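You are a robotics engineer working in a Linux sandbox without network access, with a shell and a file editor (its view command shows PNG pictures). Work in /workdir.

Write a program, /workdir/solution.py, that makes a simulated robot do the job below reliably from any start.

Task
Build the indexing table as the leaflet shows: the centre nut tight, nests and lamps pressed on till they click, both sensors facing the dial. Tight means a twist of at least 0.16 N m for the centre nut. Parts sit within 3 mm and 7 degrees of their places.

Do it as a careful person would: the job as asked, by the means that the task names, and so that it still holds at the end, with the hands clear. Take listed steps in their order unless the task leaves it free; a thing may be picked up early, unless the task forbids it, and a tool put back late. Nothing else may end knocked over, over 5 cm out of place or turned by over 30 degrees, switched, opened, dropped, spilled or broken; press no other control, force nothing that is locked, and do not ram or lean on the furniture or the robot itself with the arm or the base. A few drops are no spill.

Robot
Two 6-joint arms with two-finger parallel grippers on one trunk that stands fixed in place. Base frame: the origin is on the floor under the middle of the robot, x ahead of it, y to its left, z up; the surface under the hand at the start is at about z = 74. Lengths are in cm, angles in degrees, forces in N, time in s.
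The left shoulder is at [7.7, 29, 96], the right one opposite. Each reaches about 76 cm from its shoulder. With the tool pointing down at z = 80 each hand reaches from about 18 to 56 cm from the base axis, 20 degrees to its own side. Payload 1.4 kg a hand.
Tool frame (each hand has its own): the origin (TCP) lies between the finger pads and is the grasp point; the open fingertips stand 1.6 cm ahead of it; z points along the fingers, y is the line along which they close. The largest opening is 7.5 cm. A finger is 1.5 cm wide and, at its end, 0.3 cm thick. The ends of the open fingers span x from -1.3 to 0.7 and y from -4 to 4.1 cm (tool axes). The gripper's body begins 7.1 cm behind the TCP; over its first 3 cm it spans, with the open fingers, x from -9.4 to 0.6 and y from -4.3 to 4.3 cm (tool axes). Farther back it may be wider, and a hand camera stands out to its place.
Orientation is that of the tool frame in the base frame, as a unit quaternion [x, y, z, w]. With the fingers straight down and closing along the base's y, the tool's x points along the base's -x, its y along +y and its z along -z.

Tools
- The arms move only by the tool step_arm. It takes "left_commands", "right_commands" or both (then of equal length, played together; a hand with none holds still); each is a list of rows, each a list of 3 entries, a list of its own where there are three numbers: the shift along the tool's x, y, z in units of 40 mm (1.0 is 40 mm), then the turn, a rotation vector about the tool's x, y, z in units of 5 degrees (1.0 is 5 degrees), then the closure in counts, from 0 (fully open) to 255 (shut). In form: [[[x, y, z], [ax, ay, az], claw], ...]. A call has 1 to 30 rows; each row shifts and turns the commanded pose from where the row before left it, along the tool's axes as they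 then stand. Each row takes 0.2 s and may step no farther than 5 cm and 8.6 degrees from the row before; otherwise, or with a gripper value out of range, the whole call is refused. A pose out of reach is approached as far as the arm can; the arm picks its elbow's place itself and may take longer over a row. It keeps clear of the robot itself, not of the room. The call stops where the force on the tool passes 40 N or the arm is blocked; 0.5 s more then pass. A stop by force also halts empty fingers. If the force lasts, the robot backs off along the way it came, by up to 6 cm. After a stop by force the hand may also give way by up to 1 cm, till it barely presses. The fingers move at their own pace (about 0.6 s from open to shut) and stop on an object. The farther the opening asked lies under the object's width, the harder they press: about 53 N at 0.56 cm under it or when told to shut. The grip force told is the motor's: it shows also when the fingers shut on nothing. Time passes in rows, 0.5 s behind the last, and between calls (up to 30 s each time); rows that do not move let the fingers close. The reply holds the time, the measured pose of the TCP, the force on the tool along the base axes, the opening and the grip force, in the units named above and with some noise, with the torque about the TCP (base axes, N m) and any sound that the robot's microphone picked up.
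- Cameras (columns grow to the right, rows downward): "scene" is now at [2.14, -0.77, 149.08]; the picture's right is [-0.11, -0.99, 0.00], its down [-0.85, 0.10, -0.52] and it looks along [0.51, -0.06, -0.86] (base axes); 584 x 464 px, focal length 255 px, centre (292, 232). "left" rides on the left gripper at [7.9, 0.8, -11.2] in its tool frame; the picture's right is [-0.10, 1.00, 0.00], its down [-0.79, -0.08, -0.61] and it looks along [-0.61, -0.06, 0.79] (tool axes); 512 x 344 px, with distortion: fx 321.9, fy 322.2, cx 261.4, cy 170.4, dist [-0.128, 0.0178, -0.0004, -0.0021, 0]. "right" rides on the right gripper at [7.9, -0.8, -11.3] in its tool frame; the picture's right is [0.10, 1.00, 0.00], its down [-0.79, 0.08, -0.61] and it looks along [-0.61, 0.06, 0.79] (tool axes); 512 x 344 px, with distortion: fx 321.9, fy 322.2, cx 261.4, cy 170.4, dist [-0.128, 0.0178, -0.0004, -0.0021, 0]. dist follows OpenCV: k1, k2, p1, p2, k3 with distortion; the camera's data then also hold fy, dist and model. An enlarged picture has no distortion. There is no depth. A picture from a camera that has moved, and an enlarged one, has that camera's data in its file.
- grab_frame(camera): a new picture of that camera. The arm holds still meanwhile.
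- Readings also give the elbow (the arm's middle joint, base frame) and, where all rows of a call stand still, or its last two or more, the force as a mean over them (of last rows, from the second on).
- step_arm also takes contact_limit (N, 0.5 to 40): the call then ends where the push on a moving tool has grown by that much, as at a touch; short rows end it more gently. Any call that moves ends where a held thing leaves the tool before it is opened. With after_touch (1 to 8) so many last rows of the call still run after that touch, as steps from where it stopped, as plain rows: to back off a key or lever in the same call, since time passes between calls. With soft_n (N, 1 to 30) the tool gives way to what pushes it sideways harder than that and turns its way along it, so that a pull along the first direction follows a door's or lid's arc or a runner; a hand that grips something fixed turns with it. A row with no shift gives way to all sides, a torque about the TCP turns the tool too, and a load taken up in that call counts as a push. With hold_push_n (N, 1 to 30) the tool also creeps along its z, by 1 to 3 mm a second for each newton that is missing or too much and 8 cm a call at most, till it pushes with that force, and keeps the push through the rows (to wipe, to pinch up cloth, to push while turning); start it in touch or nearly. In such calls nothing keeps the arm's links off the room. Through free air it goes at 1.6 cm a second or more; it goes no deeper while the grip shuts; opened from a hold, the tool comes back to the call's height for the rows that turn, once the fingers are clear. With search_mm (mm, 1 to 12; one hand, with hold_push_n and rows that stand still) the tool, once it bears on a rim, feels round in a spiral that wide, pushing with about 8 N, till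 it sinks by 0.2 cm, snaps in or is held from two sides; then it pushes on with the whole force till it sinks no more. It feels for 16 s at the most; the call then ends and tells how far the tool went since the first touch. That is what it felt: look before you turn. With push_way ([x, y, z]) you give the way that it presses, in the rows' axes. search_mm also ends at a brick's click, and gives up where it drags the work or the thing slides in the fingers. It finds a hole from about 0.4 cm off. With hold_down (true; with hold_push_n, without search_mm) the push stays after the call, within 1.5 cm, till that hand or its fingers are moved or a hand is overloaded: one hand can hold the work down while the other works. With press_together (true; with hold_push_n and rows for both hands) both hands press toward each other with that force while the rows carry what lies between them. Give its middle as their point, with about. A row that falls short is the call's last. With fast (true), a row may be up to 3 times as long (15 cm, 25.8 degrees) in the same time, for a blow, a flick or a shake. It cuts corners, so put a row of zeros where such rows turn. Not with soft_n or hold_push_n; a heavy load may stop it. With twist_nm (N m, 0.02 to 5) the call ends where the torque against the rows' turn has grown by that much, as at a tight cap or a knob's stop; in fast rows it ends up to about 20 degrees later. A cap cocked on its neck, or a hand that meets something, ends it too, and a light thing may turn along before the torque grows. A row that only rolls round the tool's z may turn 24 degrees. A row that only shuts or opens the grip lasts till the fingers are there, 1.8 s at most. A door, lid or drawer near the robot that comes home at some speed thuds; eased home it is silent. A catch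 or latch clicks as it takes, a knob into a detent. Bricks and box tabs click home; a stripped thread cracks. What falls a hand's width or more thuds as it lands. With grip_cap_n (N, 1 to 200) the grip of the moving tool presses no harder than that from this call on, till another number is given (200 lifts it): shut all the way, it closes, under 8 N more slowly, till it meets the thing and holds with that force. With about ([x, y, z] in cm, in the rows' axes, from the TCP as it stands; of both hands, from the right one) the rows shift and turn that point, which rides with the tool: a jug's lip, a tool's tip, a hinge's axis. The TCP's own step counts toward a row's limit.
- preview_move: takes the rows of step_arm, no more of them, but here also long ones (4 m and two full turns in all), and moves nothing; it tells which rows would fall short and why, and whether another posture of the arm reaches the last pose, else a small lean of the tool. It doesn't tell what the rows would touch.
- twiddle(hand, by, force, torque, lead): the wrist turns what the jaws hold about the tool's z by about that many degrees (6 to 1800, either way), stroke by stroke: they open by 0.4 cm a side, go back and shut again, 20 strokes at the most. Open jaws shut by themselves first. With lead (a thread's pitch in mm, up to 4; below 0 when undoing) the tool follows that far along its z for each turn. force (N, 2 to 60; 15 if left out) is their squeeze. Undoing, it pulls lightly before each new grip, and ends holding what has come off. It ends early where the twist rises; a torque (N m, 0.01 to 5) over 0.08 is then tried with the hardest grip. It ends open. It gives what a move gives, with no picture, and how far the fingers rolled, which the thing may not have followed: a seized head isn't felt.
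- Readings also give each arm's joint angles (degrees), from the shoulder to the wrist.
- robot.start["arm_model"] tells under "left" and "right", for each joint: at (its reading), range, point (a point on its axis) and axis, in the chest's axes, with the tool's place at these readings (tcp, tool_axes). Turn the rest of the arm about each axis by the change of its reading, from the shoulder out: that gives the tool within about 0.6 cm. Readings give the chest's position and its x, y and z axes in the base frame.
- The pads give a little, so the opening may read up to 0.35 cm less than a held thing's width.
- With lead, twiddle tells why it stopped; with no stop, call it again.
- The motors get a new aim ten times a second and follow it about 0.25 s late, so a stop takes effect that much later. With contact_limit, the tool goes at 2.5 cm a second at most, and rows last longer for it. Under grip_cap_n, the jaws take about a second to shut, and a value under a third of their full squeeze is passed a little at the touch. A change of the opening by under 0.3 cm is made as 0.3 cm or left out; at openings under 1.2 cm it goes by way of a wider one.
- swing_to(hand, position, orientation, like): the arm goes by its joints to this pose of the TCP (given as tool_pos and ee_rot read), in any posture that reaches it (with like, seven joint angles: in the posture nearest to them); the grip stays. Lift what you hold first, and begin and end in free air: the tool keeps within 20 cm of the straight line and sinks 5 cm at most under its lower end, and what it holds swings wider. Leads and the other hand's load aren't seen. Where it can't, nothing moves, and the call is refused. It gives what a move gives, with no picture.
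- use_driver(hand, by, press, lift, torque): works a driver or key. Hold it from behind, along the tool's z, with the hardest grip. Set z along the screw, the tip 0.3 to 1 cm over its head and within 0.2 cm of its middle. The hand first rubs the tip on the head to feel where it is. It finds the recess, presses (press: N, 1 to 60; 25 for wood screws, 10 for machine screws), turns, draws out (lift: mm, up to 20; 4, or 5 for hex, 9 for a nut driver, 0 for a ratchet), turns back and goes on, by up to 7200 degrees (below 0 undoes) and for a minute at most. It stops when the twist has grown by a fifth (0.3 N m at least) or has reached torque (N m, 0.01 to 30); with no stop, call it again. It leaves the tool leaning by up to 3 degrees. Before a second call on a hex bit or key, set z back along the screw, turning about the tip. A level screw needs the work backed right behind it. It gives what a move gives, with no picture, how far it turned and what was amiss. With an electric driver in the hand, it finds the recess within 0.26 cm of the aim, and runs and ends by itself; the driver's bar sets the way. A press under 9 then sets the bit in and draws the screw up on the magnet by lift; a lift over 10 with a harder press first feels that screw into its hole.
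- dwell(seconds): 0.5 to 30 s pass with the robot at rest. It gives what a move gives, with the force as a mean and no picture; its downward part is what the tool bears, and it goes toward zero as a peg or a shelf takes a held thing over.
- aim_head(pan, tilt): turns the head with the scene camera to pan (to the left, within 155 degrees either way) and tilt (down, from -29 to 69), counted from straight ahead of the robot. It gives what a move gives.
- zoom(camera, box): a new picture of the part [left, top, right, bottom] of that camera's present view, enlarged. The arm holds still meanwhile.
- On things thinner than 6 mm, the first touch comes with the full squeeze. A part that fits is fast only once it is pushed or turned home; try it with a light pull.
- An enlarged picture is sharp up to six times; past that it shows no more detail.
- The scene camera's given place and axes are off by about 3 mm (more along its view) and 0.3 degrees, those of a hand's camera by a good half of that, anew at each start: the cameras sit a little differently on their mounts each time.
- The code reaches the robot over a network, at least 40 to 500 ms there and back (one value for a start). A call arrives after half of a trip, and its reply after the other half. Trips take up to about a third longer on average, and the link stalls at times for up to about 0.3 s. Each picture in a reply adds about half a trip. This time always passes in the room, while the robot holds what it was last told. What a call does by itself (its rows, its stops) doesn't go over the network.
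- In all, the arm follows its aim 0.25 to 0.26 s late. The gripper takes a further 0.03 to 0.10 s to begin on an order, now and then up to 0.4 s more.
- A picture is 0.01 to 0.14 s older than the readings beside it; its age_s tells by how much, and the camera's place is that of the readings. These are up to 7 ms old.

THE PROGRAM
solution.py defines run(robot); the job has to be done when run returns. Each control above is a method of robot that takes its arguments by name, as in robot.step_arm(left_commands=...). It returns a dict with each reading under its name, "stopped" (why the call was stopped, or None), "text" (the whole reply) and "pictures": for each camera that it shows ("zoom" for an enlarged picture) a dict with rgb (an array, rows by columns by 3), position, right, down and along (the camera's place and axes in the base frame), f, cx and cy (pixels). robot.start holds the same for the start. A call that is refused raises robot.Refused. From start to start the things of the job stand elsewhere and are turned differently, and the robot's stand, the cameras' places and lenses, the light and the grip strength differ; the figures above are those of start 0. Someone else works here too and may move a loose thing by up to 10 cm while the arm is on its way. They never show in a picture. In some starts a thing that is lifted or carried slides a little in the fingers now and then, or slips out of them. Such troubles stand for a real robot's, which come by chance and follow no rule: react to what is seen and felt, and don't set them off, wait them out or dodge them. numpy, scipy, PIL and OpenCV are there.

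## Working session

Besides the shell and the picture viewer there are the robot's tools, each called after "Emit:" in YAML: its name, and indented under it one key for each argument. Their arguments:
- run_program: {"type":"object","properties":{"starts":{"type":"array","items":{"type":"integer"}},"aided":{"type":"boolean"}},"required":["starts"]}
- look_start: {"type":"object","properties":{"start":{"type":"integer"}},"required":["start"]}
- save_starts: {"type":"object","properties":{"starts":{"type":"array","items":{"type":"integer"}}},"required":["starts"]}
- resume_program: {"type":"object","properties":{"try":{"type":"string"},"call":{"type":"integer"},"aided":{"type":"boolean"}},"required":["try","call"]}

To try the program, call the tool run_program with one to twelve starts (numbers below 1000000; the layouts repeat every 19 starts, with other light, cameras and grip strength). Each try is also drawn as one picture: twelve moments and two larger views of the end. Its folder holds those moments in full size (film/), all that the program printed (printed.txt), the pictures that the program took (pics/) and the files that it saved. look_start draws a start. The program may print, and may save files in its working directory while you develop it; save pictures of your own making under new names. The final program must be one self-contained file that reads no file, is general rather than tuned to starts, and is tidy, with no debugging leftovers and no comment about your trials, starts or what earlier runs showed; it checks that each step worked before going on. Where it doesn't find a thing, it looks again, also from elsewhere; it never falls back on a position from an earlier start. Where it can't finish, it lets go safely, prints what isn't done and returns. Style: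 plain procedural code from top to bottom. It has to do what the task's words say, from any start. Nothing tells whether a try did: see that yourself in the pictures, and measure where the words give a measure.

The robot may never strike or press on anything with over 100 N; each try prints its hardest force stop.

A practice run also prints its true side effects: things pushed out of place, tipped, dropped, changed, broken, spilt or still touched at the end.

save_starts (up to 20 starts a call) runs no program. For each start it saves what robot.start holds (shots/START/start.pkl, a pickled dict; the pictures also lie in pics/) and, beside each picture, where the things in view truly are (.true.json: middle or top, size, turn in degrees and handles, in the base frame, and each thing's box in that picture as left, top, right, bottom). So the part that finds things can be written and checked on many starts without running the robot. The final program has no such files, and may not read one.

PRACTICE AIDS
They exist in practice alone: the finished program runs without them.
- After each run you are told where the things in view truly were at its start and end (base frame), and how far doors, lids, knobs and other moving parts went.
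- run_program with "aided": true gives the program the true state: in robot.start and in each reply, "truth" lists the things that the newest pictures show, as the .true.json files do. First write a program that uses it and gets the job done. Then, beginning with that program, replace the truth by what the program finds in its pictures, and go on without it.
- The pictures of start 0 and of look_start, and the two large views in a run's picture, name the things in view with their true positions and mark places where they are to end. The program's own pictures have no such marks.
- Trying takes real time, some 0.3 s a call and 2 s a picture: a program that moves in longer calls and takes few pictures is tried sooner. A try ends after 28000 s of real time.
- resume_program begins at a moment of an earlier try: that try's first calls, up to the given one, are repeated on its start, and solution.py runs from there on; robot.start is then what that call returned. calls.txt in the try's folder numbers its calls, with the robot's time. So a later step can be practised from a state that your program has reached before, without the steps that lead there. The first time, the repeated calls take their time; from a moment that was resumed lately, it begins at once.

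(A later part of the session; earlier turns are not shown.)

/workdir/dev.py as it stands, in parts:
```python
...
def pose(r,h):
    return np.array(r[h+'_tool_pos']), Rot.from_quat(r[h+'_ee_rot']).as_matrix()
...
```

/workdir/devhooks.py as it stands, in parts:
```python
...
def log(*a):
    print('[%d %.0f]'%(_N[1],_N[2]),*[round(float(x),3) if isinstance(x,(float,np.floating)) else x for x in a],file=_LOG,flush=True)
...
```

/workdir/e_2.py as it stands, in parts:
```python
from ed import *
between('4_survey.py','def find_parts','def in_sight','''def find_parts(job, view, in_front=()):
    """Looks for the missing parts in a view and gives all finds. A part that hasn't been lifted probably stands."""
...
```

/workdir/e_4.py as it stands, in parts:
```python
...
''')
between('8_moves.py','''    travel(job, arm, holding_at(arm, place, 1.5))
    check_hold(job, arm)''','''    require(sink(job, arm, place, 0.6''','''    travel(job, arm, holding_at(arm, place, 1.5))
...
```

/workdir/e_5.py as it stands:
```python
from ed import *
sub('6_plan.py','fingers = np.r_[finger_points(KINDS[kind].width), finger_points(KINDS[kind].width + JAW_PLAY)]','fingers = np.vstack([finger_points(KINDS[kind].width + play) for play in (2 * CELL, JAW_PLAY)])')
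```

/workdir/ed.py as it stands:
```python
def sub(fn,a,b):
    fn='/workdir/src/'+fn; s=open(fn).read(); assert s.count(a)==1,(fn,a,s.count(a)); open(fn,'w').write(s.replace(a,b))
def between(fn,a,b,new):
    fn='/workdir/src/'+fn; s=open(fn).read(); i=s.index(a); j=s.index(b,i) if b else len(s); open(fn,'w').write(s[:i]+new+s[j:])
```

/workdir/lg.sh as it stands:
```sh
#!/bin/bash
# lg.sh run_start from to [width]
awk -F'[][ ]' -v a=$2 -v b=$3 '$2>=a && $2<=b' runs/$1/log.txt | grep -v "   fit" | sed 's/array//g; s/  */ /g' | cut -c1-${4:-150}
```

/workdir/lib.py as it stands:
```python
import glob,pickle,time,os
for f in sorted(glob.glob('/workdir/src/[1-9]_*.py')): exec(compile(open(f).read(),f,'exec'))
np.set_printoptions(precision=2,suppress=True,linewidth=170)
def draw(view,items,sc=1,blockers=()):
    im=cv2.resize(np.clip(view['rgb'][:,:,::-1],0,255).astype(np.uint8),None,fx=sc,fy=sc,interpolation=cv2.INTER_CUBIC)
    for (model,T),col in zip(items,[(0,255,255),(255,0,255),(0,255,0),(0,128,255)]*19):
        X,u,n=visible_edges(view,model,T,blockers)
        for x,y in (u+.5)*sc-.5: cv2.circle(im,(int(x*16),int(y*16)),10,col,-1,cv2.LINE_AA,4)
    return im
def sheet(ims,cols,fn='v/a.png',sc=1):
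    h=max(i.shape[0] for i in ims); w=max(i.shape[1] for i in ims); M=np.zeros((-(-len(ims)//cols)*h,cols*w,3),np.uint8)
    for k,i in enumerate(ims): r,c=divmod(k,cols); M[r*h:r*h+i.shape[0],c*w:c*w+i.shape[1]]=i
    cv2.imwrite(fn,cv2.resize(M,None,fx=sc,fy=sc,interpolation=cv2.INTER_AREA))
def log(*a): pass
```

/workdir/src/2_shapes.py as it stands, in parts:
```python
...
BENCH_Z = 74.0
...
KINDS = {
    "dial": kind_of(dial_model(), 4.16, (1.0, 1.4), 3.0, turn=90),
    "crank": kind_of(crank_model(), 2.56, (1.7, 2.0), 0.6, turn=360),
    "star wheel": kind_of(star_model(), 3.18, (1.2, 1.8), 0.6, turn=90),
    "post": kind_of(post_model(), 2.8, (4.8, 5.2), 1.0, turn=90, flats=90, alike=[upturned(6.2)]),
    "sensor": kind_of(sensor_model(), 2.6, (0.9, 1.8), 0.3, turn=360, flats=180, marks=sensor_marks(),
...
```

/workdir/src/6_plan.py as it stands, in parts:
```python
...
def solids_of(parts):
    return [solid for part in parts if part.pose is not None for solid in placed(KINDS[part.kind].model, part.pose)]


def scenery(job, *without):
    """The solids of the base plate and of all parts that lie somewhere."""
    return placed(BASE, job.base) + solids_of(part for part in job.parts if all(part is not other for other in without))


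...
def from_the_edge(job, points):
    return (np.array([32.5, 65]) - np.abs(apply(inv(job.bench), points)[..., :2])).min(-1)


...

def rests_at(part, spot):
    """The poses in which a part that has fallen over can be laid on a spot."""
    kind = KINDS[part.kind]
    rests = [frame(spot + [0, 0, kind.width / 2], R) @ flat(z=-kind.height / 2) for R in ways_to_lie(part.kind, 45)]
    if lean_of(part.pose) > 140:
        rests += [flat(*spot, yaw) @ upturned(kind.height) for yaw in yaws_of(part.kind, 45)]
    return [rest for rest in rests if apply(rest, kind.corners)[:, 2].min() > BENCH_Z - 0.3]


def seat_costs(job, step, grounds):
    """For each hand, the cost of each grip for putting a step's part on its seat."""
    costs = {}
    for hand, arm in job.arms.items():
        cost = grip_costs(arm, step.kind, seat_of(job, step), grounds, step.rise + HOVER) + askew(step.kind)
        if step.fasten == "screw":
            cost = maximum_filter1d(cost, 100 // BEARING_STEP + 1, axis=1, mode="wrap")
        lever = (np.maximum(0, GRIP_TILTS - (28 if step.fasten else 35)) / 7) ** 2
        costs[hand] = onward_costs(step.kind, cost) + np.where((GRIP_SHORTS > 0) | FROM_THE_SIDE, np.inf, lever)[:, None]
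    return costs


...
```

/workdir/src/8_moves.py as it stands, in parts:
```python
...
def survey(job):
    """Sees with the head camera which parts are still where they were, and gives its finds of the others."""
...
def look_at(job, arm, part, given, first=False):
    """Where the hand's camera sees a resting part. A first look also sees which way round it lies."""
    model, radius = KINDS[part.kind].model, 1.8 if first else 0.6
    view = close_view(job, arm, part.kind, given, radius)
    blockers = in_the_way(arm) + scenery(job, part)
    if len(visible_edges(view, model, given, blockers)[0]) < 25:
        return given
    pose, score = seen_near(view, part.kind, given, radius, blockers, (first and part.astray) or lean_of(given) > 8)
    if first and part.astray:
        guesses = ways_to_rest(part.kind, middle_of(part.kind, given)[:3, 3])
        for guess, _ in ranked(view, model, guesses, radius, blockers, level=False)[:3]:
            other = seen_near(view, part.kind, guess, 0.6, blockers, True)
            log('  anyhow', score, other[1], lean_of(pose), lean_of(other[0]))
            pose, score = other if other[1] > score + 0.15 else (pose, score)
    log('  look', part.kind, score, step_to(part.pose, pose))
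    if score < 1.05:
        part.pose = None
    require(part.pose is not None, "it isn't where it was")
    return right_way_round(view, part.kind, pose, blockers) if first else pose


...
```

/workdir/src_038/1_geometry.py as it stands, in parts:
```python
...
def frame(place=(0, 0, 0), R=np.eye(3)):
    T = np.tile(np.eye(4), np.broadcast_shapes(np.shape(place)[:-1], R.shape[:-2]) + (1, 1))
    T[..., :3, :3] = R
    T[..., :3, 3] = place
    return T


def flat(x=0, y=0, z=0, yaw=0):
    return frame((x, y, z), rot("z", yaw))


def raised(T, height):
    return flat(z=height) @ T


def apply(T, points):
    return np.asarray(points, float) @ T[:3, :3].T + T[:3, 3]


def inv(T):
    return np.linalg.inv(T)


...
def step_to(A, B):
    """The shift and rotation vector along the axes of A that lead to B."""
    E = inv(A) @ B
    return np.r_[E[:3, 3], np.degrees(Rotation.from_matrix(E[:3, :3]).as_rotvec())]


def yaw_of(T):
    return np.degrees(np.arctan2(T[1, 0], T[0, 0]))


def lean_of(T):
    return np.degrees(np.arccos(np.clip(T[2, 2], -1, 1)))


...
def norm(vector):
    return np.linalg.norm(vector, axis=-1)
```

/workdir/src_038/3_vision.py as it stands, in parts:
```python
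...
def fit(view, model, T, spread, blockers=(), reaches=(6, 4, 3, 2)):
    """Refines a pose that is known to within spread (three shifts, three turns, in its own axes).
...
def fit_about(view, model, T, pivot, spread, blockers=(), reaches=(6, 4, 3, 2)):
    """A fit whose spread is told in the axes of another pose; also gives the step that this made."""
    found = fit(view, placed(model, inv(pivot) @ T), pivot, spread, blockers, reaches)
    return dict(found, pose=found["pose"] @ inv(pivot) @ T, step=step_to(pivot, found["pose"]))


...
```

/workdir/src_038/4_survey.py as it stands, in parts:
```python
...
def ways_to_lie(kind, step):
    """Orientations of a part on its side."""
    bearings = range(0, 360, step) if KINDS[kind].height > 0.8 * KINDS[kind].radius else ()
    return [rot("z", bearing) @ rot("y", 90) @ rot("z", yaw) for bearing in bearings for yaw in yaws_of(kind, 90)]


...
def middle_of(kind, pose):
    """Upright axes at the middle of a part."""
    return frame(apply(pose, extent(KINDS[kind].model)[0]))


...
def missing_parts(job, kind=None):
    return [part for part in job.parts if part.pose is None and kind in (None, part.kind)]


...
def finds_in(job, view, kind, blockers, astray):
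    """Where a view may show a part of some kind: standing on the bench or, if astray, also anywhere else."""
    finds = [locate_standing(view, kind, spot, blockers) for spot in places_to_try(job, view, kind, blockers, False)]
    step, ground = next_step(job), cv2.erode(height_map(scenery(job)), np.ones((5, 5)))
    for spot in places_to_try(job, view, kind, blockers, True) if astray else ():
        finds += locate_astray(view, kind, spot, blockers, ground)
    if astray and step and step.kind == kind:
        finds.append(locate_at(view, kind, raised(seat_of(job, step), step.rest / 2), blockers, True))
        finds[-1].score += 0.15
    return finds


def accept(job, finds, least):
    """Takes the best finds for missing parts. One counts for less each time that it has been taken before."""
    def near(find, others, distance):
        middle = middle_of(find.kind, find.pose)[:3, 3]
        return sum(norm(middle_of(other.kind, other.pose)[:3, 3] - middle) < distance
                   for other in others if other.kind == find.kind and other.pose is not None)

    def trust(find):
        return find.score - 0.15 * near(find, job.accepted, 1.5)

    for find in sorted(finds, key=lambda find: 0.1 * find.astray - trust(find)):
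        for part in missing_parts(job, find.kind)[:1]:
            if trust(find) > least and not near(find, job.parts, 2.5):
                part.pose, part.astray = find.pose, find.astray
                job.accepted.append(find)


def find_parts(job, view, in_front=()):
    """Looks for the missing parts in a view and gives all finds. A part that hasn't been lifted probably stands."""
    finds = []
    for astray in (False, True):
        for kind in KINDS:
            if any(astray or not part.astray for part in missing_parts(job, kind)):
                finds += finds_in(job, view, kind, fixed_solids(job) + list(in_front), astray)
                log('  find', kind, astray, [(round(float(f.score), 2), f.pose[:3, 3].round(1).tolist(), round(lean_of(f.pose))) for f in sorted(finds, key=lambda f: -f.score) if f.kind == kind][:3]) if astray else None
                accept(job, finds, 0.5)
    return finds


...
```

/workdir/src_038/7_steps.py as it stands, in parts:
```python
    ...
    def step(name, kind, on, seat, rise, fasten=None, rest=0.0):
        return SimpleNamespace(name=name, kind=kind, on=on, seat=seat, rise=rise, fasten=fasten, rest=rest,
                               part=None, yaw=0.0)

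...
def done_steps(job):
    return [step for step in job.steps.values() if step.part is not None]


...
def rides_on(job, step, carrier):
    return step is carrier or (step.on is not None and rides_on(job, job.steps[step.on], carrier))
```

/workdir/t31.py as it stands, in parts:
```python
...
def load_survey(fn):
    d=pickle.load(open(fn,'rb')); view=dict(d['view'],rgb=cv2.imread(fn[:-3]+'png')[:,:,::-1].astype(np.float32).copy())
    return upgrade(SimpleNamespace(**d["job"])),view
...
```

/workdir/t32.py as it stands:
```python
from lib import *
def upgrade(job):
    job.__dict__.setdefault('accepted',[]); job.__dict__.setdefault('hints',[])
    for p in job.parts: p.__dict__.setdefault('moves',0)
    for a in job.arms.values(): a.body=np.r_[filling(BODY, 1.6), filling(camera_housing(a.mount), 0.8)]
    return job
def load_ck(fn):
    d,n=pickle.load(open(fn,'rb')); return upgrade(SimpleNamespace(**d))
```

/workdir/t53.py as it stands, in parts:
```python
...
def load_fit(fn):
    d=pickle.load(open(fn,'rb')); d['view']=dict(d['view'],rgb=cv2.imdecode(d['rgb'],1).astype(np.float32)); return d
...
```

```bash
cd /workdir && cat src/5_arms.py; cat build.py
```

```text
# ---------------------------------------------------------------- the arms

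SIDES = {"left": 1, "right": -1}
UPPER_ARM = 26.4
FOREARM = np.array([-6, 0, 24.5])
WRIST = 7.4
HAND = np.array([4.4, 0, 16.63])
FULL_STRETCH = 51.1    # from the shoulder to the wrist; beyond it the arm is too straight to be steered
JOINT_RANGE = np.array([[-145, -88, 2, -88, -88, -118], [145, 118, 175, 88, 88, 118]])
STIFFNESS = np.radians([80, 80, 80, 10, 10, 10])            # N m for each degree that a joint is off its aim
FRICTION = np.array([0.18, 0.7, 0.4, 0.33, 0.27, 0.25])    # how far a moving joint trails its aim
BACKLASH = np.array([0.14, 0, 0, 0, 0.05, 0.05])
SHAKE = np.r_[np.linspace(2.0, 0.45, 12) * (-1) ** np.arange(1, 13), 0]    # in units of friction
OPENING = 7.5
LIGHT_GRIP, FIRM_GRIP = 25, 200
PAD = np.array([0.07, 0, 1.1])     # the middle of the fingertips' pads in the tool frame

# An arm's errors: six joint offsets, a shift of the shoulder, three sags, six of the camera's mount.
USUAL_ERRORS = np.r_[np.zeros(9), 0.2, 0.25, 0.05, np.zeros(6)]
ERROR_SPREAD = np.r_[0.6, 0.6, 0.6, 3, 3, 4, 1, 1, 0.5, [0.12] * 3, [0.12] * 3, [0.17] * 3]


def shoulder(hand):
    return np.array([6, 30 * SIDES[hand], 96.0])


def forward(hand, joints):
    """The tool's pose at these joint angles; a list of them gives a stack of poses."""
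    swing, lift, elbow, pitch, yaw, roll = np.asarray(joints, float).T
    wrist = rot("y", lift + elbow + pitch)
    R = wrist @ rot("x", yaw) @ rot("z", roll)
    place = [2, 0, 0] + rot("y", lift)[..., 2] * UPPER_ARM + rot("y", lift + elbow) @ FOREARM
    return frame(shoulder(hand), rot("z", swing)) @ frame(place + wrist[..., 2] * WRIST + R @ HAND, R)


def inverse(hand, T):
    """The joint angles for a pose or a stack of poses, and how far the arm has to stretch."""
    x, y, z = (T[..., :3, 3] - T[..., :3, :3] @ HAND - shoulder(hand)).T
    swing = np.degrees(np.arctan2(y, x))
    R = rot("z", -swing) @ T[..., :3, :3]
    pitch = np.arctan2(R[..., 0, 2], R[..., 2, 2]) % (2 * np.pi)
    out, up = np.hypot(x, y) - 2 - WRIST * np.sin(pitch), z - WRIST * np.cos(pitch)
    stretch, fore = np.hypot(out, up), norm(FOREARM)
    span = np.clip(stretch, 5, FULL_STRETCH)
    bend = np.arccos((span ** 2 - UPPER_ARM ** 2 - fore ** 2) / (2 * UPPER_ARM * fore))
    lift = np.arctan2(out, up) - np.arctan2(fore * np.sin(bend), UPPER_ARM + fore * np.cos(bend))
    elbow = bend + np.arctan2(-FOREARM[0], FOREARM[2])
    rest = [lift, elbow, pitch - lift - elbow, -np.arcsin(R[..., 1, 2]), np.arctan2(R[..., 1, 0], R[..., 1, 1])]
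    return np.stack([swing, *np.degrees(rest)], -1), stretch


def tool_turn(yaw, tilt):
    """Fingers down and closing level, leaning by tilt toward the bearing yaw."""
    return rot("z", yaw) @ rot("y", -np.asarray(tilt, float)) @ np.diag([-1.0, 1, -1])


def joint_errors(errors, joints):
    """What the true joint angles have beyond the motors': offsets, and sag under the arm's weight."""
    angles = np.radians(np.cumsum(joints[..., 1:4], -1) + [0, -13.8, 0])
    levers = np.cumsum((np.sin(angles) * [2.6, 2.5, 1.5])[..., ::-1], -1)[..., ::-1] - [4, 2.5, 0.4]
    extra = np.zeros(joints.shape)
    extra[..., 1:4] = levers * errors[9:12]
    return errors[:6] + extra


def true_pose(arm, joints, errors):
    return frame(errors[6:9]) @ forward(arm.hand, joints + joint_errors(errors, joints))


def tool_pose(arm):
    return true_pose(arm, arm.motors + arm.slack, arm.errors)


def camera_pose(arm):
    return tool_pose(arm) @ nudged(arm.mount, arm.errors[12:])


def read_pose(hand, reply):
    return frame(reply[hand + "_tool_pos"], Rotation.from_quat(reply[hand + "_ee_rot"]).as_matrix())


def read_joints(hand, reply):
    """The motors' angles, refined by the finer reading of the tool's pose."""
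    told = np.delete(reply[hand + "_joint angles"], 2) - [0, 0, 0, 0, 90, 0]
    joints = told * np.where([1, 0, 0, 0, 1, 1], -SIDES[hand], 1)
    pose, *others = forward(hand, joints + np.vstack([np.zeros(6), 0.1 * np.eye(6)]))
    weights = np.repeat([3, 1], 3)
    slopes = np.array([weights * step_to(pose, other) / 0.1 for other in others])
    miss = weights * step_to(pose, read_pose(hand, reply))
    return joints + np.linalg.solve(slopes @ slopes.T + np.eye(6), slopes @ miss)


def new_arm(hand, start):
    motors, gap = read_joints(hand, start), start[hand + "_finger_gap"]
    mount = inv(read_pose(hand, start)) @ as_view(start["pictures"][hand])["pose"]
    return SimpleNamespace(hand=hand, motors=motors, aim=motors, slack=np.zeros(6), droop=np.zeros(6),
                           mount=mount, body=np.r_[filling(BODY, 1.6), filling(camera_housing(mount), 0.8)],
                           errors=USUAL_ERRORS, sightings=[], gap=gap, asked_gap=gap, gain=1.0, load=None, hold=None)


def take_readings(job, reply):
    for arm in job.arms.values():
        motors = read_joints(arm.hand, reply)
        arm.slack = np.clip(arm.slack - (motors - arm.motors), -BACKLASH, BACKLASH)
        arm.motors, arm.gap = motors, reply[arm.hand + "_finger_gap"]
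        if arm.load is not None:
            heard = str(reply.get("heard"))
            arm.load.clicked = "snap" in heard or (arm.load.clicked and "pop" not in heard)
    return reply


def bearing(arm, joints, push=0.0):
    """How far aims must lie off these joint angles to carry the load and press it down by so many newtons."""
    weight, point = (0, PAD) if arm.load is None else (KINDS[arm.load.kind].weight, arm.hold[:3, 3])
    here, *others = [forward(arm.hand, joints + turn)[..., 2, :] @ np.r_[point, 1]
                     for turn in np.vstack([np.zeros(6), 0.01 * np.eye(6)])]
    levers = (np.stack(others, -1) - here[..., None]) / 100 / np.radians(0.01)
    return arm.droop + (weight - push) * levers / STIFFNESS


def stay(job, arm, joints=None):
    """Tells an arm to be where it is, or at joint angles near by, so that its aim is known."""
    joints = arm.motors if joints is None else joints
    aim = joints + bearing(arm, joints)
    pose, arm.aim = forward(arm.hand, aim), arm.motors
    with suppress(job.robot.Refused):
        take_readings(job, job.robot.swing_to(hand=arm.hand, position=pose[:3, 3].tolist(),
                                              orientation=Rotation.from_matrix(pose[:3, :3]).as_quat().tolist()))
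        arm.aim = aim


def play(job, arm, aims, **options):
    """Plays rows through these joint angles, until they end or are stopped."""
    closure, rows = int(round(255 * (1 - arm.asked_gap / OPENING))), []
    for aim in aims:
        step = step_to(*forward(arm.hand, [arm.aim, aim]))
        count = int(max(norm(step[:3]) / 4.6, norm(step[3:]) / 8)) + 1
        poses = forward(arm.hand, np.linspace(arm.aim, aim, count + 1))
        rows += [[(step[:3] / 4).tolist(), (step[3:] / 5).tolist(), closure] for step in map(step_to, poses, poses[1:])]
        arm.aim = aim
    for first in range(0, len(rows), 30):
        reply = take_readings(job, job.robot.step_arm(**{arm.hand + "_commands": rows[first:first + 30]}, **options))
        if not reply["stopped"] and "out of reach" in reply["text"]:
            reply = dict(reply, stopped="out of reach")
        if reply["stopped"]:
            slipped = "left the tool" in reply["stopped"]
            if slipped:
                arm.load = None
            stay(job, arm)
            require(not slipped, "it slipped out of the fingers")
            break
    return reply


def paced(arm, aims, pace):
    """Aims along the same way, at most pace apart, with a soft start and end."""
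    aims = np.vstack([arm.aim, aims])
    poses = forward(arm.hand, aims)
    steps = np.array(list(map(step_to, poses, poses[1:])))
    effort = np.r_[0, np.cumsum(np.maximum(norm(steps[:, :3]) / pace, norm(steps[:, 3:]) / 7.5) + 1e-6)]
    count = int(np.ceil(effort[-1])) + 1
    speed = np.minimum(np.minimum(np.arange(count), np.arange(count)[::-1]) + 1, 2.0)
    marks = np.cumsum(speed) / speed.sum() * effort[-1]
    return np.array([np.interp(marks, effort, angles) for angles in aims.T]).T


def wanted_angles(arm, poses):
    """Where the motors would have to stand for these poses of the true tool, and the arm's stretch."""
    joints, stretch = inverse(arm.hand, frame(-arm.errors[6:9]) @ np.array(poses))
    return joints - joint_errors(arm.errors, joints), stretch


def motor_angles(arm, poses):
    return np.clip(wanted_angles(arm, poses)[0], *(JOINT_RANGE + [[1], [-1]]))


def leading(arm, poses, push=0.0, share=1.0):
    """Aims that lead the true tool through poses, ahead of each joint by a share of its friction."""
    goals = motor_angles(arm, poses)
    reached, way, aims = arm.motors + arm.slack, np.zeros(6), []
    for goal in goals:
        moving = np.abs(goal - reached) > 0.05
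        reached, way = np.where(moving, goal, reached), np.where(moving, np.sign(goal - reached), way)
        aims.append(reached + way * (share * FRICTION + BACKLASH))
    return aims + bearing(arm, goals, push)


def follow(job, arm, poses, pace=4.0):
    require(not play(job, arm, paced(arm, leading(arm, poses), pace))["stopped"], "the arm met something")


def line(start, end):
    """Poses on the straight way to end, about a centimetre apart."""
    step = step_to(start, end)
    count = int(max(norm(step[:3]), norm(step[3:]) / 4)) + 1
    return [nudged(start, step * share) for share in np.arange(1, count + 1) / count]


def move(job, arm, goal, pace=2.0):
    follow(job, arm, line(tool_pose(arm), goal), pace)


def settle(job, arm, goal, learning=0.0):
    """Moves to a near pose, where a fading shake frees the joints of their friction and play.

    In free air, a share of what the joints then rest off their goal is learnt as their droop.
    """
    stay(job, arm)
    joints = motor_angles(arm, goal)
    shake = SHAKE[:, None] * (FRICTION + BACKLASH) * [1, 1, 1, -1, 1, 1]
    play(job, arm, np.r_[paced(arm, leading(arm, line(tool_pose(arm), goal)), 1.5), joints + bearing(arm, joints) + shake])
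    arm.slack = np.zeros(6)
    arm.droop = arm.droop + learning * np.clip(joints - arm.motors, -0.7, 0.7)


def creep(job, arm, goal):
    """Moves to a near pose without passing it, making up bit by bit for what the joints trail."""
    stay(job, arm)
    joints = motor_angles(arm, goal)
    play(job, arm, paced(arm, leading(arm, line(tool_pose(arm), goal), share=0.5), 1.0))
    for count in range(6):
        miss = joints - arm.motors - arm.slack
        if norm(tool_pose(arm)[:3, 3] - true_pose(arm, joints, arm.errors)[:3, 3]) < 0.12:
            break
        way, lag = np.sign(miss), arm.aim - bearing(arm, joints) - arm.motors
        lead = way * np.clip(way * lag, 0.5 * FRICTION, 2.2 * FRICTION)
        play(job, arm, [np.where(np.abs(miss) > 0.04, arm.aim - lag + lead + miss, arm.aim)] * 2)


def lower(job, arm, goal, push):
    """A short, slow move that ends pressing down by so many newtons."""
    joints = motor_angles(arm, goal)
    lead = np.clip((joints - arm.motors) / 0.15, -1, 1) * (FRICTION + BACKLASH)
    going = np.linspace(arm.motors, joints, 6)[1:] + lead + bearing(arm, joints)
    play(job, arm, np.r_[going, np.linspace(going[-1], joints + bearing(arm, joints, push), 4)[1:]])


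def set_gap(job, arm, gap, **options):
    arm.asked_gap = min(gap, OPENING)
    play(job, arm, [arm.aim], **options)


# ---------------------------------------------------------------- the gripper and its camera

def hull(corners):
    corners = np.array(corners, float)
    planes = np.unique(ConvexHull(corners).equations.round(6), axis=0)
    return dict(corners=corners, planes=planes, pose=np.eye(4), colour=None)


def box(xs, ys, zs):
    return hull([(x, y, z) for x in xs for y in ys for z in zs])


def finger(side):
    """A finger whose inner face lies at y = 0."""
    sections = [(1.62, -0.45, 0.4, 0.3), (1.42, -0.75, 0.58, 0.35), (-1, -3.1, 0.65, 0.9), (-3.7, -5.8, 0.7, 1.9),
                (-5.3, -7.4, 0.7, 2.5)]
    return hull([(x, side * y, z) for z, back, front, thick in sections for x in (back, front) for y in (0, thick)])


def camera_housing(mount):
    """A cube behind the camera, and its stalk."""
    cube = dict(box((-1.05, 1.05), (-1.05, 1.05), (-2.1, 0)), pose=mount)
    ends = np.array([[0, 0, mount[2, 3] - 0.8], apply(mount, (0, 0, -1))])
    return [cube, hull([end + (0, y, z) for end in ends for y in (-0.6, 0.6) for z in (-0.6, 0.6)])]


def filling(solids, spacing):
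    """Points spread through convex solids."""
    points = []
    for solid in solids:
        corners = apply(solid["pose"], solid["corners"].reshape(-1, 3))
        shares = np.linspace(0, 1, int(norm(np.ptp(corners, axis=0)) / spacing) + 2)[:, None, None, None]
        points.append((corners[:, None] * (1 - shares) + corners[None] * shares).reshape(-1, 3))
    points = np.vstack(points)
    return points[np.unique(np.round(points / spacing), axis=0, return_index=True)[1]]


FINGERS = {side: finger(side) for side in (1, -1)}
BODY = [box((-9.4, 0.7), (-5.5, 5.5), (-7.1, -5.3)), box((-9.4, 0.7), (-4.5, 4.5), (-21, -7.1))]
FINGER_POINTS = filling([FINGERS[1]], 0.6)
SIGHT_LINE = np.vstack([np.linspace((7.9, 0, -11.2), (1.2, y, -0.5), 14) for y in (-1, 0, 1)])


def fingers_at(gap):
    return [dict(FINGERS[side], pose=flat(y=side * gap / 2)) for side in (1, -1)]


def finger_points(gap):
    points = FINGER_POINTS + [0, gap / 2, 0]
    return np.r_[points, points * [1, -1, 1]]


def in_the_way(arm):
    """The solids of a hand that hide things from its camera: the fingers, their carriage and what they hold."""
    solids = fingers_at(arm.gap) + BODY[:1]
    if arm.load is not None:
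        solids += placed(KINDS[arm.load.kind].model, arm.hold)
    return placed(solids, tool_pose(arm))


def hand_view(job, arm, middle=None, radius=None):
    """A picture of the hand's camera: all of it, or enlarged round a ball."""
    wide = job.wide[arm.hand]
    size = np.array(wide["rgb"].shape[1::-1], float)
    centre, half = size / 2, size / 2
    if middle is not None:
        view = dict(wide, pose=camera_pose(arm))
        half = half * np.clip(radius * wide["f"] / norm(middle - view["pose"][:3, 3]) / half[1], 0.25, 1)
        centre = np.clip(project(view, middle), half, size - half)
    picture = job.robot.zoom(camera=arm.hand, box=np.r_[centre - half, centre + half].tolist())["pictures"]["zoom"]
    return dict(as_view(picture, arm.gain), pose=camera_pose(arm))


def note_sighting(job, arm, found):
    """Keeps a fit of the base plate for the arm's calibration."""
    scatter = np.linalg.inv(found["info"] + 1e-3 * np.eye(6)) + np.diag(np.repeat([0.04, 0.08], 3) ** 2)
    arm.sightings.append((arm.motors + arm.slack, inv(camera_pose(arm)) @ found["pose"],
                          np.linalg.inv(np.linalg.cholesky(scatter))))


def calibrate(job, arm):
    """Fits the arm's errors to all its sightings of the base plate."""
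    joints, seen, weights = map(np.array, zip(*arm.sightings))

    def residuals(errors):
        miss = inv(job.base) @ true_pose(arm, joints, errors) @ nudged(arm.mount, errors[12:]) @ seen
        steps = np.c_[miss[:, :3, 3], np.degrees(Rotation.from_matrix(miss[:, :3, :3]).as_rotvec())]
        return np.r_[(weights @ steps[..., None]).ravel(), (errors - USUAL_ERRORS) / ERROR_SPREAD]

    arm.errors = least_squares(residuals, arm.errors, loss="soft_l1", f_scale=2, x_scale=ERROR_SPREAD).x

# usage: build.py [exp.py [checkpoint.pkl]]  -> solution.py   (no args: clean build, log(...) lines stripped)
import sys,glob,base64,re
s=''.join(open(f).read() for f in sorted(glob.glob('/workdir/src/[1-9]_*.py')))
if len(sys.argv)>1:
    s+=open('/workdir/devhooks.py').read()
    if len(sys.argv)>2: s+='BLOB=%r\n'%base64.b64encode(open(sys.argv[2],'rb').read())
    s+=open(sys.argv[1]).read()
else: s=re.sub(r'(?m)^ *log\(.*\n','',s)
open('/workdir/solution.py','w').write(s.rstrip('\n')+'\n'); compile(s,'solution','exec')
```

```bash
cd /workdir && for d in runs/038_start* runs/039_start{121,122,123,124,125,126,129}; do echo -n "$(basename $d): "; grep -E "carrier dial|dial turned" $d/log.txt | sed 's/array//g' | awk '{ if ($0 ~ /dial turned/) printf "T%.1f ", $NF; else printf "%.1f ", $NF}' | cut -c1-210; echo; done | grep -v '^$'
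```

```text
038_start100: -0.1 T-0.2 -0.8 -1.0 T-1.1 -0.3 -0.6 T-0.7 -0.4 -0.4 T-0.5 -1.0 -1.1 T-1.2 -0.3 -0.0 T-0.1 -0.0 0.2 T0.1 -0.1 -0.4 T-0.5 -0.4 
038_start101: 0.2 T0.1 0.1 0.6 T0.4 0.3 0.5 T0.3 0.1 -0.7 T-0.8 -0.8 -0.6 T-0.7 1.3 1.3 T1.2 0.7 0.8 T0.6 0.7 0.6 T0.4 0.7 
038_start102: -0.2 T-0.3 -0.6 -0.7 T-0.8 -0.9 -0.5 T-0.7 -0.6 -0.6 T-0.8 -0.6 -0.9 T-1.1 -1.1 -1.3 T-1.5 -1.0 -1.6 T-1.8 -0.3 -0.1 T-0.3 -0.2 
038_start103: -0.0 T0.1 -0.2 -0.3 T-0.1 -0.5 -1.2 T-1.0 0.7 0.8 T1.0 0.1 -0.1 T0.1 0.2 0.4 T0.5 1.0 1.0 T1.2 1.1 1.4 T1.5 0.4 
038_start104: -0.0 T-0.0 0.1 0.3 T0.3 0.1 -0.0 T-0.0 -2.3 -2.9 T-2.9 -0.8 -0.7 T-0.7 -0.8 -0.8 T-0.8 -1.4 -1.5 T-1.5 -1.0 -1.2 T-1.2 -0.7 
038_start105: -0.1 T-0.8 0.0 -0.1 T-0.8 -0.6 -0.3 T-1.0 0.3 0.0 T-0.7 0.1 0.1 T-0.6 0.9 1.5 T0.8 1.8 1.8 T1.1 1.3 1.2 T0.5 1.3 
038_start106: 0.6 T0.6 -0.2 -0.2 T-0.2 -0.2 -0.9 T-0.9 -0.2 -0.7 T-0.7 -1.2 -1.1 T-1.1 -0.8 -0.9 T-0.8 -1.2 -1.7 T-1.7 -0.8 -0.8 T-0.8 -0.8 
038_start107: 0.4 T1.8 -1.5 -1.7 T-0.3 -1.5 -1.0 T0.4 -0.7 -0.8 T0.7 -1.0 -1.1 T0.3 -1.0 -1.0 T0.4 -1.0 -1.0 T0.4 -1.4 -1.3 T0.1 -1.0 
038_start108: -0.0 T0.3 0.2 0.1 T0.4 0.2 -0.1 T0.2 -0.2 0.1 T0.4 -0.4 -0.8 T-0.5 1.1 1.6 T1.9 1.3 1.5 T1.8 1.7 2.0 T2.4 1.4 
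038_start109: -0.3 T0.1 -0.1 0.5 T0.9 0.1 -0.9 T-0.5 -0.6 -1.0 -0.7 T-0.3 -1.2 -1.6 T-1.1 -0.8 -0.9 T-0.5 -1.4 -1.5 T-1.1 -0.7 -0.5 T-0.1 -0.3 
038_start110: -0.3 T-0.4 -0.2 -0.4 T-0.5 -0.7 -1.5 T-1.6 -0.9 -1.7 T-1.8 0.0 -0.0 T-0.2 1.7 2.0 T1.9 1.1 1.0 T0.8 0.5 0.5 T0.3 0.3 
038_start111: -0.5 T-0.8 -0.1 -0.2 T-0.5 -0.4 -1.5 T-1.8 -0.9 0.0 T-0.3 -0.5 -0.7 T-1.0 0.0 0.9 T0.6 1.4 1.6 T1.3 -1.6 -1.6 T-1.9 -0.2 
039_start121: 0.2 T0.1 0.1 -0.1 T-0.2 -0.4 -1.6 T-1.7 0.2 0.6 T0.5 0.5 0.1 T0.0 0.7 1.0 T0.9 0.8 0.6 T0.5 0.4 0.4 T0.3 0.4 
039_start122: -1.0 T-1.2 -0.0 -0.1 T-0.3 -0.1 -0.2 T-0.4 -0.3 -0.3 T-0.5 -0.7 -0.7 T-0.9 -0.7 -0.5 T-0.7 -0.4 -0.3 T-0.5 -0.6 -0.8 T-1.0 -1.0 
039_start123: 0.1 T-0.2 -0.0 -0.3 T-0.5 -1.6 -1.6 T-1.8 -0.6 -1.0 T-1.2 1.0 1.0 T0.8 0.8 0.4 T0.1 -1.1 -1.2 T-1.4 -0.7 -0.9 T-1.1 -0.5 
039_start124: -0.2 T-0.4 -0.3 -0.8 T-1.0 -1.0 -0.9 T-1.1 -0.3 -0.8 T-1.0 -0.1 0.4 T0.2 0.5 0.4 T0.2 -0.1 -0.3 T-0.5 -0.4 -0.8 T-1.0 -1.1 
039_start125: 0.0 T2.2 -2.5 -2.6 T-0.4 -2.6 -3.1 T-0.9 -2.2 -2.6 T-0.4 -3.1 -3.1 T-0.9 -3.1 -3.0 T-0.8 -3.5 -4.1 T-2.0 -3.3 -3.2 T-1.0 -2.8 
039_start126: 0.1 T-0.4 0.5 0.5 T-0.1 2.5 2.7 T2.1 1.5 0.9 T0.3 0.2 0.1 T-0.5 0.0 0.0 T-0.6 -0.7 -0.9 T-1.5 -0.2 -0.2 T-0.8 -0.2 
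039_start129: -0.5 T-0.3 -0.7 -0.7 T-0.4 -0.7 -0.4 T-0.1 -0.3 -2.2 T-2.0 -0.2 -0.4 T-0.1 1.2 1.5 T1.8 1.3 1.7 T2.0 0.7 1.1 T1.3 0.1 
```

```bash
cd /workdir && cat t31.py | head -20; cat > t56.py <<'E'
from t31 import *
import glob,re
for d in sorted(glob.glob('runs/038_start*'))+['runs/039_start%d'%s for s in (121,122,123,124,125,126,129)]:
    fs=sorted(glob.glob(d+'/survey*.pkl'),key=lambda f:int(re.findall(r'survey(\d+)',f)[0]))
    for f in fs[::-1]:
        job,view=load_survey(f)
        if view['rgb'].shape[1]>600: break
    dial=job.steps['dial']; riders=[o.part for o in done_steps(job) if rides_on(job,o,dial)]
    mine=yaw_of(inv(job.base)@dial.part.pose)
    found=fit_about(view,solids_of(riders),np.eye(4),dial.part.pose,(0.1,0.1,0.1,0.15,0.15,3),scenery(job,*riders))
    nests=[r for r in riders if 'workpiece' not in r.kind]
    f2=fit_about(view,solids_of(nests),np.eye(4),dial.part.pose,(0.1,0.1,0.1,0.15,0.15,3),scenery(job,*nests))
    print(d[5:],'hand %.1f head %.1f nests %.1f'%(mine,mine+found['step'][5],mine+f2['step'][5]),found['step'][:3].round(2),round(found['share'],2))
E
python3 t56.py
```

```text
# stray search on saved surveys: t31.py file.pkl:kind ...
from lib import *
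import lib,sys
from t32 import upgrade
def load_survey(fn):
    d=pickle.load(open(fn,'rb')); view=dict(d['view'],rgb=cv2.imread(fn[:-3]+'png')[:,:,::-1].astype(np.float32).copy())
    return upgrade(SimpleNamespace(**d["job"])),view
if __name__=='__main__':
    ims=[]
    for a in sys.argv[1:]:
        fn,kind=a.split(':'); job,view=load_survey(fn)
        for p in job.parts:
            if p.kind==kind and p.astray: p.pose=None
        t0=time.time(); front=[]
        if view['rgb'].shape[1]==512:
            arm=min(job.arms.values(),key=lambda a:norm(camera_pose(a)[:3,3]-view['pose'][:3,3])); front=in_the_way(arm)
        blockers,ground=fixed_solids(job)+front,cv2.erode(height_map(scenery(job)),np.ones((5,5)))
        F=sorted([locate_astray(view,kind,s,blockers,ground) for s in places_to_try(job,view,kind,blockers,True)],key=lambda f:-f['score'])
        print(a,'%.0fs'%(time.time()-t0),len(F),[(round(f['score'],2),f.get('count'),f['pose'][:3,3].round(1).tolist(),round(lean_of(f['pose']))) for f in F[:4] if 'pose' in f])
        im=draw(view,[(KINDS[kind].model,f['pose']) for f in F[:1]],blockers=blockers)
038_start100 hand -0.5 head -0.5 nests -0.6 [-0.12 -0.01  0.2 ] 0.9
038_start101 hand 0.5 head 0.7 nests 0.7 [-0.09 -0.01  0.13] 0.86
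038_start102 hand -0.3 head -0.6 nests -0.7 [-0.03 -0.01  0.14] 0.87
038_start103 hand 0.5 head 0.5 nests 0.8 [-0.11  0.    0.22] 0.88
038_start104 hand -0.7 head -0.8 nests -0.8 [-0.07  0.01  0.11] 0.88
038_start105 hand 0.6 head 0.9 nests 0.9 [-0.1   0.01  0.16] 0.84
038_start106 hand -0.8 head -0.5 nests -0.5 [-0.08  0.01  0.1 ] 0.87
038_start107 hand 0.4 head 0.7 nests 0.6 [-0.08 -0.    0.09] 0.85
038_start108 hand 1.7 head 2.0 nests 2.0 [-0.07 -0.02  0.13] 0.83
038_start109 hand 0.1 head 0.2 nests 0.4 [-0.06 -0.02  0.16] 0.87
038_start110 hand 0.1 head -0.0 nests 0.1 [-0.11 -0.    0.15] 0.86
038_start111 hand -0.5 head -0.4 nests -0.3 [-0.14 -0.03  0.2 ] 0.9
039_start121 hand 0.3 head -0.0 nests -0.1 [-0.08 -0.02  0.14] 0.87
039_start122 hand -1.2 head -1.6 nests -1.6 [-0.07 -0.01  0.16] 0.85
039_start123 hand -0.7 head -2.3 nests -2.4 [-0.12  0.    0.11] 0.85
039_start124 hand -1.3 head -1.3 nests -1.4 [-0.11  0.    0.21] 0.88
039_start125 hand -0.7 head -0.6 nests -0.7 [-0.08 -0.01  0.14] 0.86
039_start126 hand -0.8 head -0.7 nests -0.5 [-0.09 -0.03  0.2 ] 0.85
039_start129 hand 0.3 head -2.3 nests -2.1 [-0.08 -0.02  0.11] 0.82
```

```bash
cd /workdir && python3 - <<'E'
from ed import *
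between('6_plan.py','def rests_at(part, spot):','def seat_costs','''def rests_at(part, spot):
    """The poses in which a part that has fallen over can be laid on a spot: on a side, or as it lies now."""
    kind = KINDS[part.kind]
    rests = [frame(spot + [0, 0, kind.width / 2], R) @ flat(z=-kind.height / 2) for R in ways_to_lie(part.kind, 45)]
    if abs(lean_of(part.pose) - 90) > 15:
        now = frame(R=part.pose[:3, :3]) @ flat(z=-kind.height / 2)
        rests += [flat(*spot, yaw) @ raised(now, -apply(now, kind.corners)[:, 2].min()) for yaw in range(0, 360, 45)]
    return [rest for rest in rests if apply(rest, kind.corners)[:, 2].min() > BENCH_Z - 0.3]


''')
between('4_survey.py','def accept(job, finds, least):','def find_parts','''def count_near(kind, pose, others, distance):
    """How many of some parts or finds are of a kind and lie within a distance of a pose."""
    return sum(norm((middle_of(kind, other.pose) - middle_of(kind, pose))[:3, 3]) < distance
               for other in others if other.kind == kind and other.pose is not None)


def accept(job, finds, least):
    """Takes the best finds for missing parts. One counts for less each time that it has been taken before."""
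    def trust(find):
        return find.score - 0.15 * count_near(find.kind, find.pose, job.accepted, 1.5)

    for find in sorted(finds, key=lambda find: 0.1 * find.astray - trust(find)):
        for part in missing_parts(job, find.kind)[:1]:
            if trust(find) > least and not count_near(find.kind, find.pose, job.parts, 2.5):
                part.pose, part.astray = find.pose, find.astray
                job.accepted.append(find)


''')
sub('4_survey.py','''        finds[-1].score += 0.15
    return finds
''','''        finds[-1].score += 0.15
    return [find for find in finds if from_the_edge(job, middle_of(kind, find.pose)[:3, 3]) > 0.3]
''')
sub('8_moves.py','''    if score < 1.05:
''','''    if score < 1.05 or count_near(part.kind, pose, [step.part for step in done_steps(job)], 1.5):
''')
E
cat ed.py; grep -n "def rests_at" -A12 src/6_plan.py; grep -n "def accept" -B6 -A14 src/4_survey.py | head -40; python3 t39.py runs/039_start121/ck_end.pkl; python3 pf.py runs/039_start128 3 1 116 161
```

```text
def sub(fn,a,b):
    fn='/workdir/src/'+fn; s=open(fn).read(); assert s.count(a)==1,(fn,a,s.count(a)); open(fn,'w').write(s.replace(a,b))
def between(fn,a,b,new):
    fn='/workdir/src/'+fn; s=open(fn).read(); i=s.index(a); j=s.index(b,i) if b else len(s); open(fn,'w').write(s[:i]+new+s[j:])
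178:def rests_at(part, spot):
179-    """The poses in which a part that has fallen over can be laid on a spot: on a side, or as it lies now."""
180-    kind = KINDS[part.kind]
181-    rests = [frame(spot + [0, 0, kind.width / 2], R) @ flat(z=-kind.height / 2) for R in ways_to_lie(part.kind, 45)]
182-    if abs(lean_of(part.pose) - 90) > 15:
183-        now = frame(R=part.pose[:3, :3]) @ flat(z=-kind.height / 2)
184-        rests += [flat(*spot, yaw) @ raised(now, -apply(now, kind.corners)[:, 2].min()) for yaw in range(0, 360, 45)]
185-    return [rest for rest in rests if apply(rest, kind.corners)[:, 2].min() > BENCH_Z - 0.3]
186-
187-
188-def seat_costs(job, step, grounds):
189-    """For each hand, the cost of each grip for putting a step's part on its seat."""
190-    costs = {}
154-def count_near(kind, pose, others, distance):
155-    """How many of some parts or finds are of a kind and lie within a distance of a pose."""
156-    return sum(norm((middle_of(kind, other.pose) - middle_of(kind, pose))[:3, 3]) < distance
157-               for other in others if other.kind == kind and other.pose is not None)
158-
159-
160:def accept(job, finds, least):
161-    """Takes the best finds for missing parts. One counts for less each time that it has been taken before."""
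162-    def trust(find):
163-        return find.score - 0.15 * count_near(find.kind, find.pose, job.accepted, 1.5)
164-
165-    for find in sorted(finds, key=lambda find: 0.1 * find.astray - trust(find)):
166-        for part in missing_parts(job, find.kind)[:1]:
167-            if trust(find) > least and not count_near(find.kind, find.pose, job.parts, 2.5):
168-                part.pose, part.astray = find.pose, find.astray
169-                job.accepted.append(find)
170-
171-
172-def find_parts(job, view, in_front=()):
173-    """Looks for the missing parts in a view and gives all finds. A part that hasn't been lifted probably stands."""
174-    finds = []
runs/039_start121/ck_end.pkl
32s [16]sensor:l70h0.0>(9.7)[57.  20.9] | [16]sensor:l45h0.0>(8.9)[45.1 29.4] | [16]sensor:l0h0.0>(3.4)[33.9 40.8] | [19]red lamp:r50h0.0>(4.9)[ 73.3 -28.7]
```

View /workdir/v/a.png

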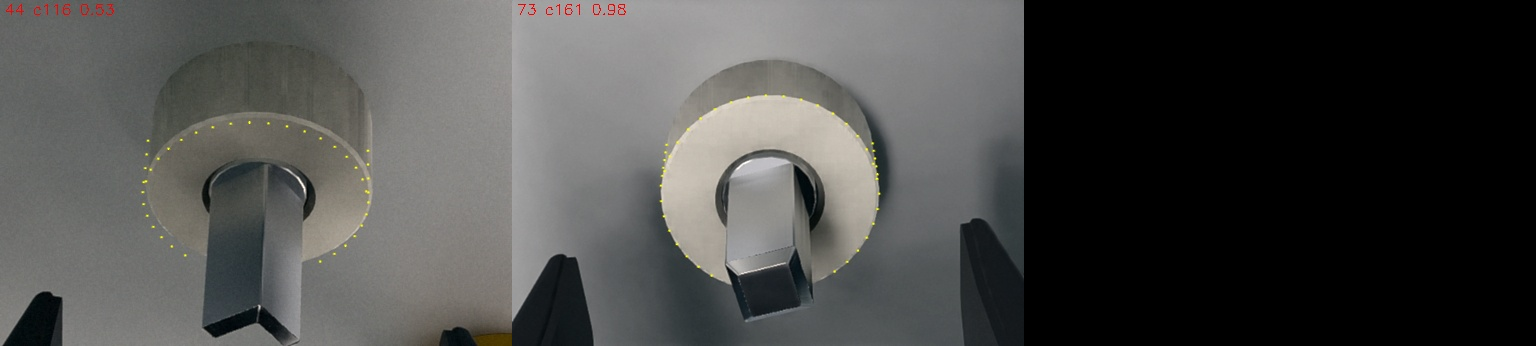

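```bash
cd /workdir && cat t53.py | head -20; sed -n 1,200p devhooks.py | grep -n "def fit" -A16; ./lg.sh 039_start128 112 116 170; grep "fit" runs/039_start128/log.txt | awk -F'[][ ]' '$2>=114 && $2<=116' | cut -c1-150
```

```text
from lib import *
import sys
def load_fit(fn):
    d=pickle.load(open(fn,'rb')); d['view']=dict(d['view'],rgb=cv2.imdecode(d['rgb'],1).astype(np.float32)); return d
if __name__=='__main__':
  ims=[]
  for fn in sys.argv[1:]:
    d=load_fit(fn); v,m,P,b=d['view'],d['model'],d['T'],d['blockers']
    for lean in range(-8,21,4):
        T,s0=search(v,m,[raised(P,-drop)@frame(R=rot('y',lean)) for drop in (-.4,0,.4,.8)],0.4,b,12,level=False)
        f=fit(v,m,T,(0.5,0.1,0.5,0.3,0.5,0.1),b,(8,6,4,3)); s=search(v,m,[f['pose']],0.08,b,14)[1]
        print(lean,round(s0,2),step_to(P,f['pose']),round(f['share'],2),f['count'],round(s,2))
        if lean in(0,4,8,16): ims.append(draw(v,[(m,f['pose'])],blockers=b))
  sheet(ims,4,sc=.75)
20:def fit(view,model,T,spread,blockers=(),reaches=(6,4,3,2)):
21-    f=_fit(view,model,T,spread,blockers,reaches)
22-    if view['rgb'].shape[1]==512 and len(model) and not QUIET[0]:
23-        _N[0]+=1; os.makedirs('f',exist_ok=True)
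24-        im=_draw(view,[(model,f['pose'])],blockers); cv2.putText(im,'%d c%d %.2f'%(_N[0],_N[1],f['share']),(4,14),0,.5,(0,0,255),1)
25-        cv2.imwrite('f/%03d.jpg'%_N[0],im)
26-        name=next((k for k,v in KINDS.items() if v.model[0]['corners'] is model[0]['corners']),'model')
27-        log('   fit',_N[0],name,'share %.2f n %d'%(f['share'],f['count']),step_to(T,f['pose']))
28-        if KEEP[0]: pickle.dump(dict(rgb=cv2.imencode('.png',np.clip(view['rgb'],0,255).astype('uint8'))[1],view={k:view[k] for k in('f','centre','pose')},name=name,T=T,pose=f['pose'],blockers=blockers,spread=spread,model=model),open('f/%03d.pkl'%_N[0],'wb'))
29-    return f
30-class _Robot:
31-    def __init__(s,r): s._r=r; s.start=r.start; s.Refused=r.Refused; s.last=r.start
32-    def __getattr__(s,n):
33-        def call(**kw):
34-            r=getattr(s._r,n)(**kw); _N[1]+=1
35-            if 'time_s' in r: _N[2]=r['time_s']; s.last=r
36-            opts={k:v for k,v in kw.items() if not k.endswith('commands')}
[116 180] SEATED short bush [-0. -0.01 -0.19 -0.02 -0.05 -0. ] 0.525 40
[116 180] TROUBLE short bush it doesn't sit right 
[115 180]    fit 43 model share 0.91 n 383 [0.   0.04 0.02 0.18 0.02 0.  ]
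[116 180]    fit 44 short bush share 0.53 n 40 [-0.   -0.01 -0.19 -0.02 -0.05 -0.  ]
```

```bash
cd /workdir && cat > t57.py <<'E'
from t53 import *
import glob,re,os
rows=[]
for d in sorted(glob.glob('runs/039_start*')+glob.glob('runs/038_start*')):
    L=open(d+'/log.txt').read().split('\n')
    for i,l in enumerate(L):
        if 'SEATED' in l:
            call=l.split()[0]
            j=i-1; last=None
            while L[j].split()[0]==call:
                if '   fit' in L[j]: last=L[j]
                j-=1
            n=int(last.split()[3]); fn=d+'/f/%03d.pkl'%n
            if not os.path.exists(fn): continue
            f=load_fit(fn); out=[]
            for R in ((6,4,3,2),(12,8,5,3,2)):
                r=fit(f['view'],f['model'],f['T'],f['spread'],f['blockers'],R); out.append((r['share'],r['count'],np.abs(step_to(f['T'],r['pose'])[:3]).max()))
            rows.append((d[5:],f['name'],n,out))
print(len(rows))
for r in rows:
    a,b=r[3]
    if min(a[0],b[0])<0.72 or max(a[2],b[2])>0.18: print(r[:3],np.round(a,2),np.round(b,2))
E
python3 t57.py
```

```text
379
('038_start100', 'post', 407) [ 0.55 11.    0.06] [0. 0. 0.]
('038_start101', 'red lamp', 735) [ 1.   88.    0.21] [ 1.   88.    0.21]
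('038_start111', 'post', 469) [0. 0. 0.] [0. 0. 0.]
('038_start111', 'sensor', 629) [  0.49 115.     0.05] [  0.5  115.     0.06]
('039_start128', 'short bush', 44) [ 0.52 40.    0.18] [ 1.   48.    0.27]
```

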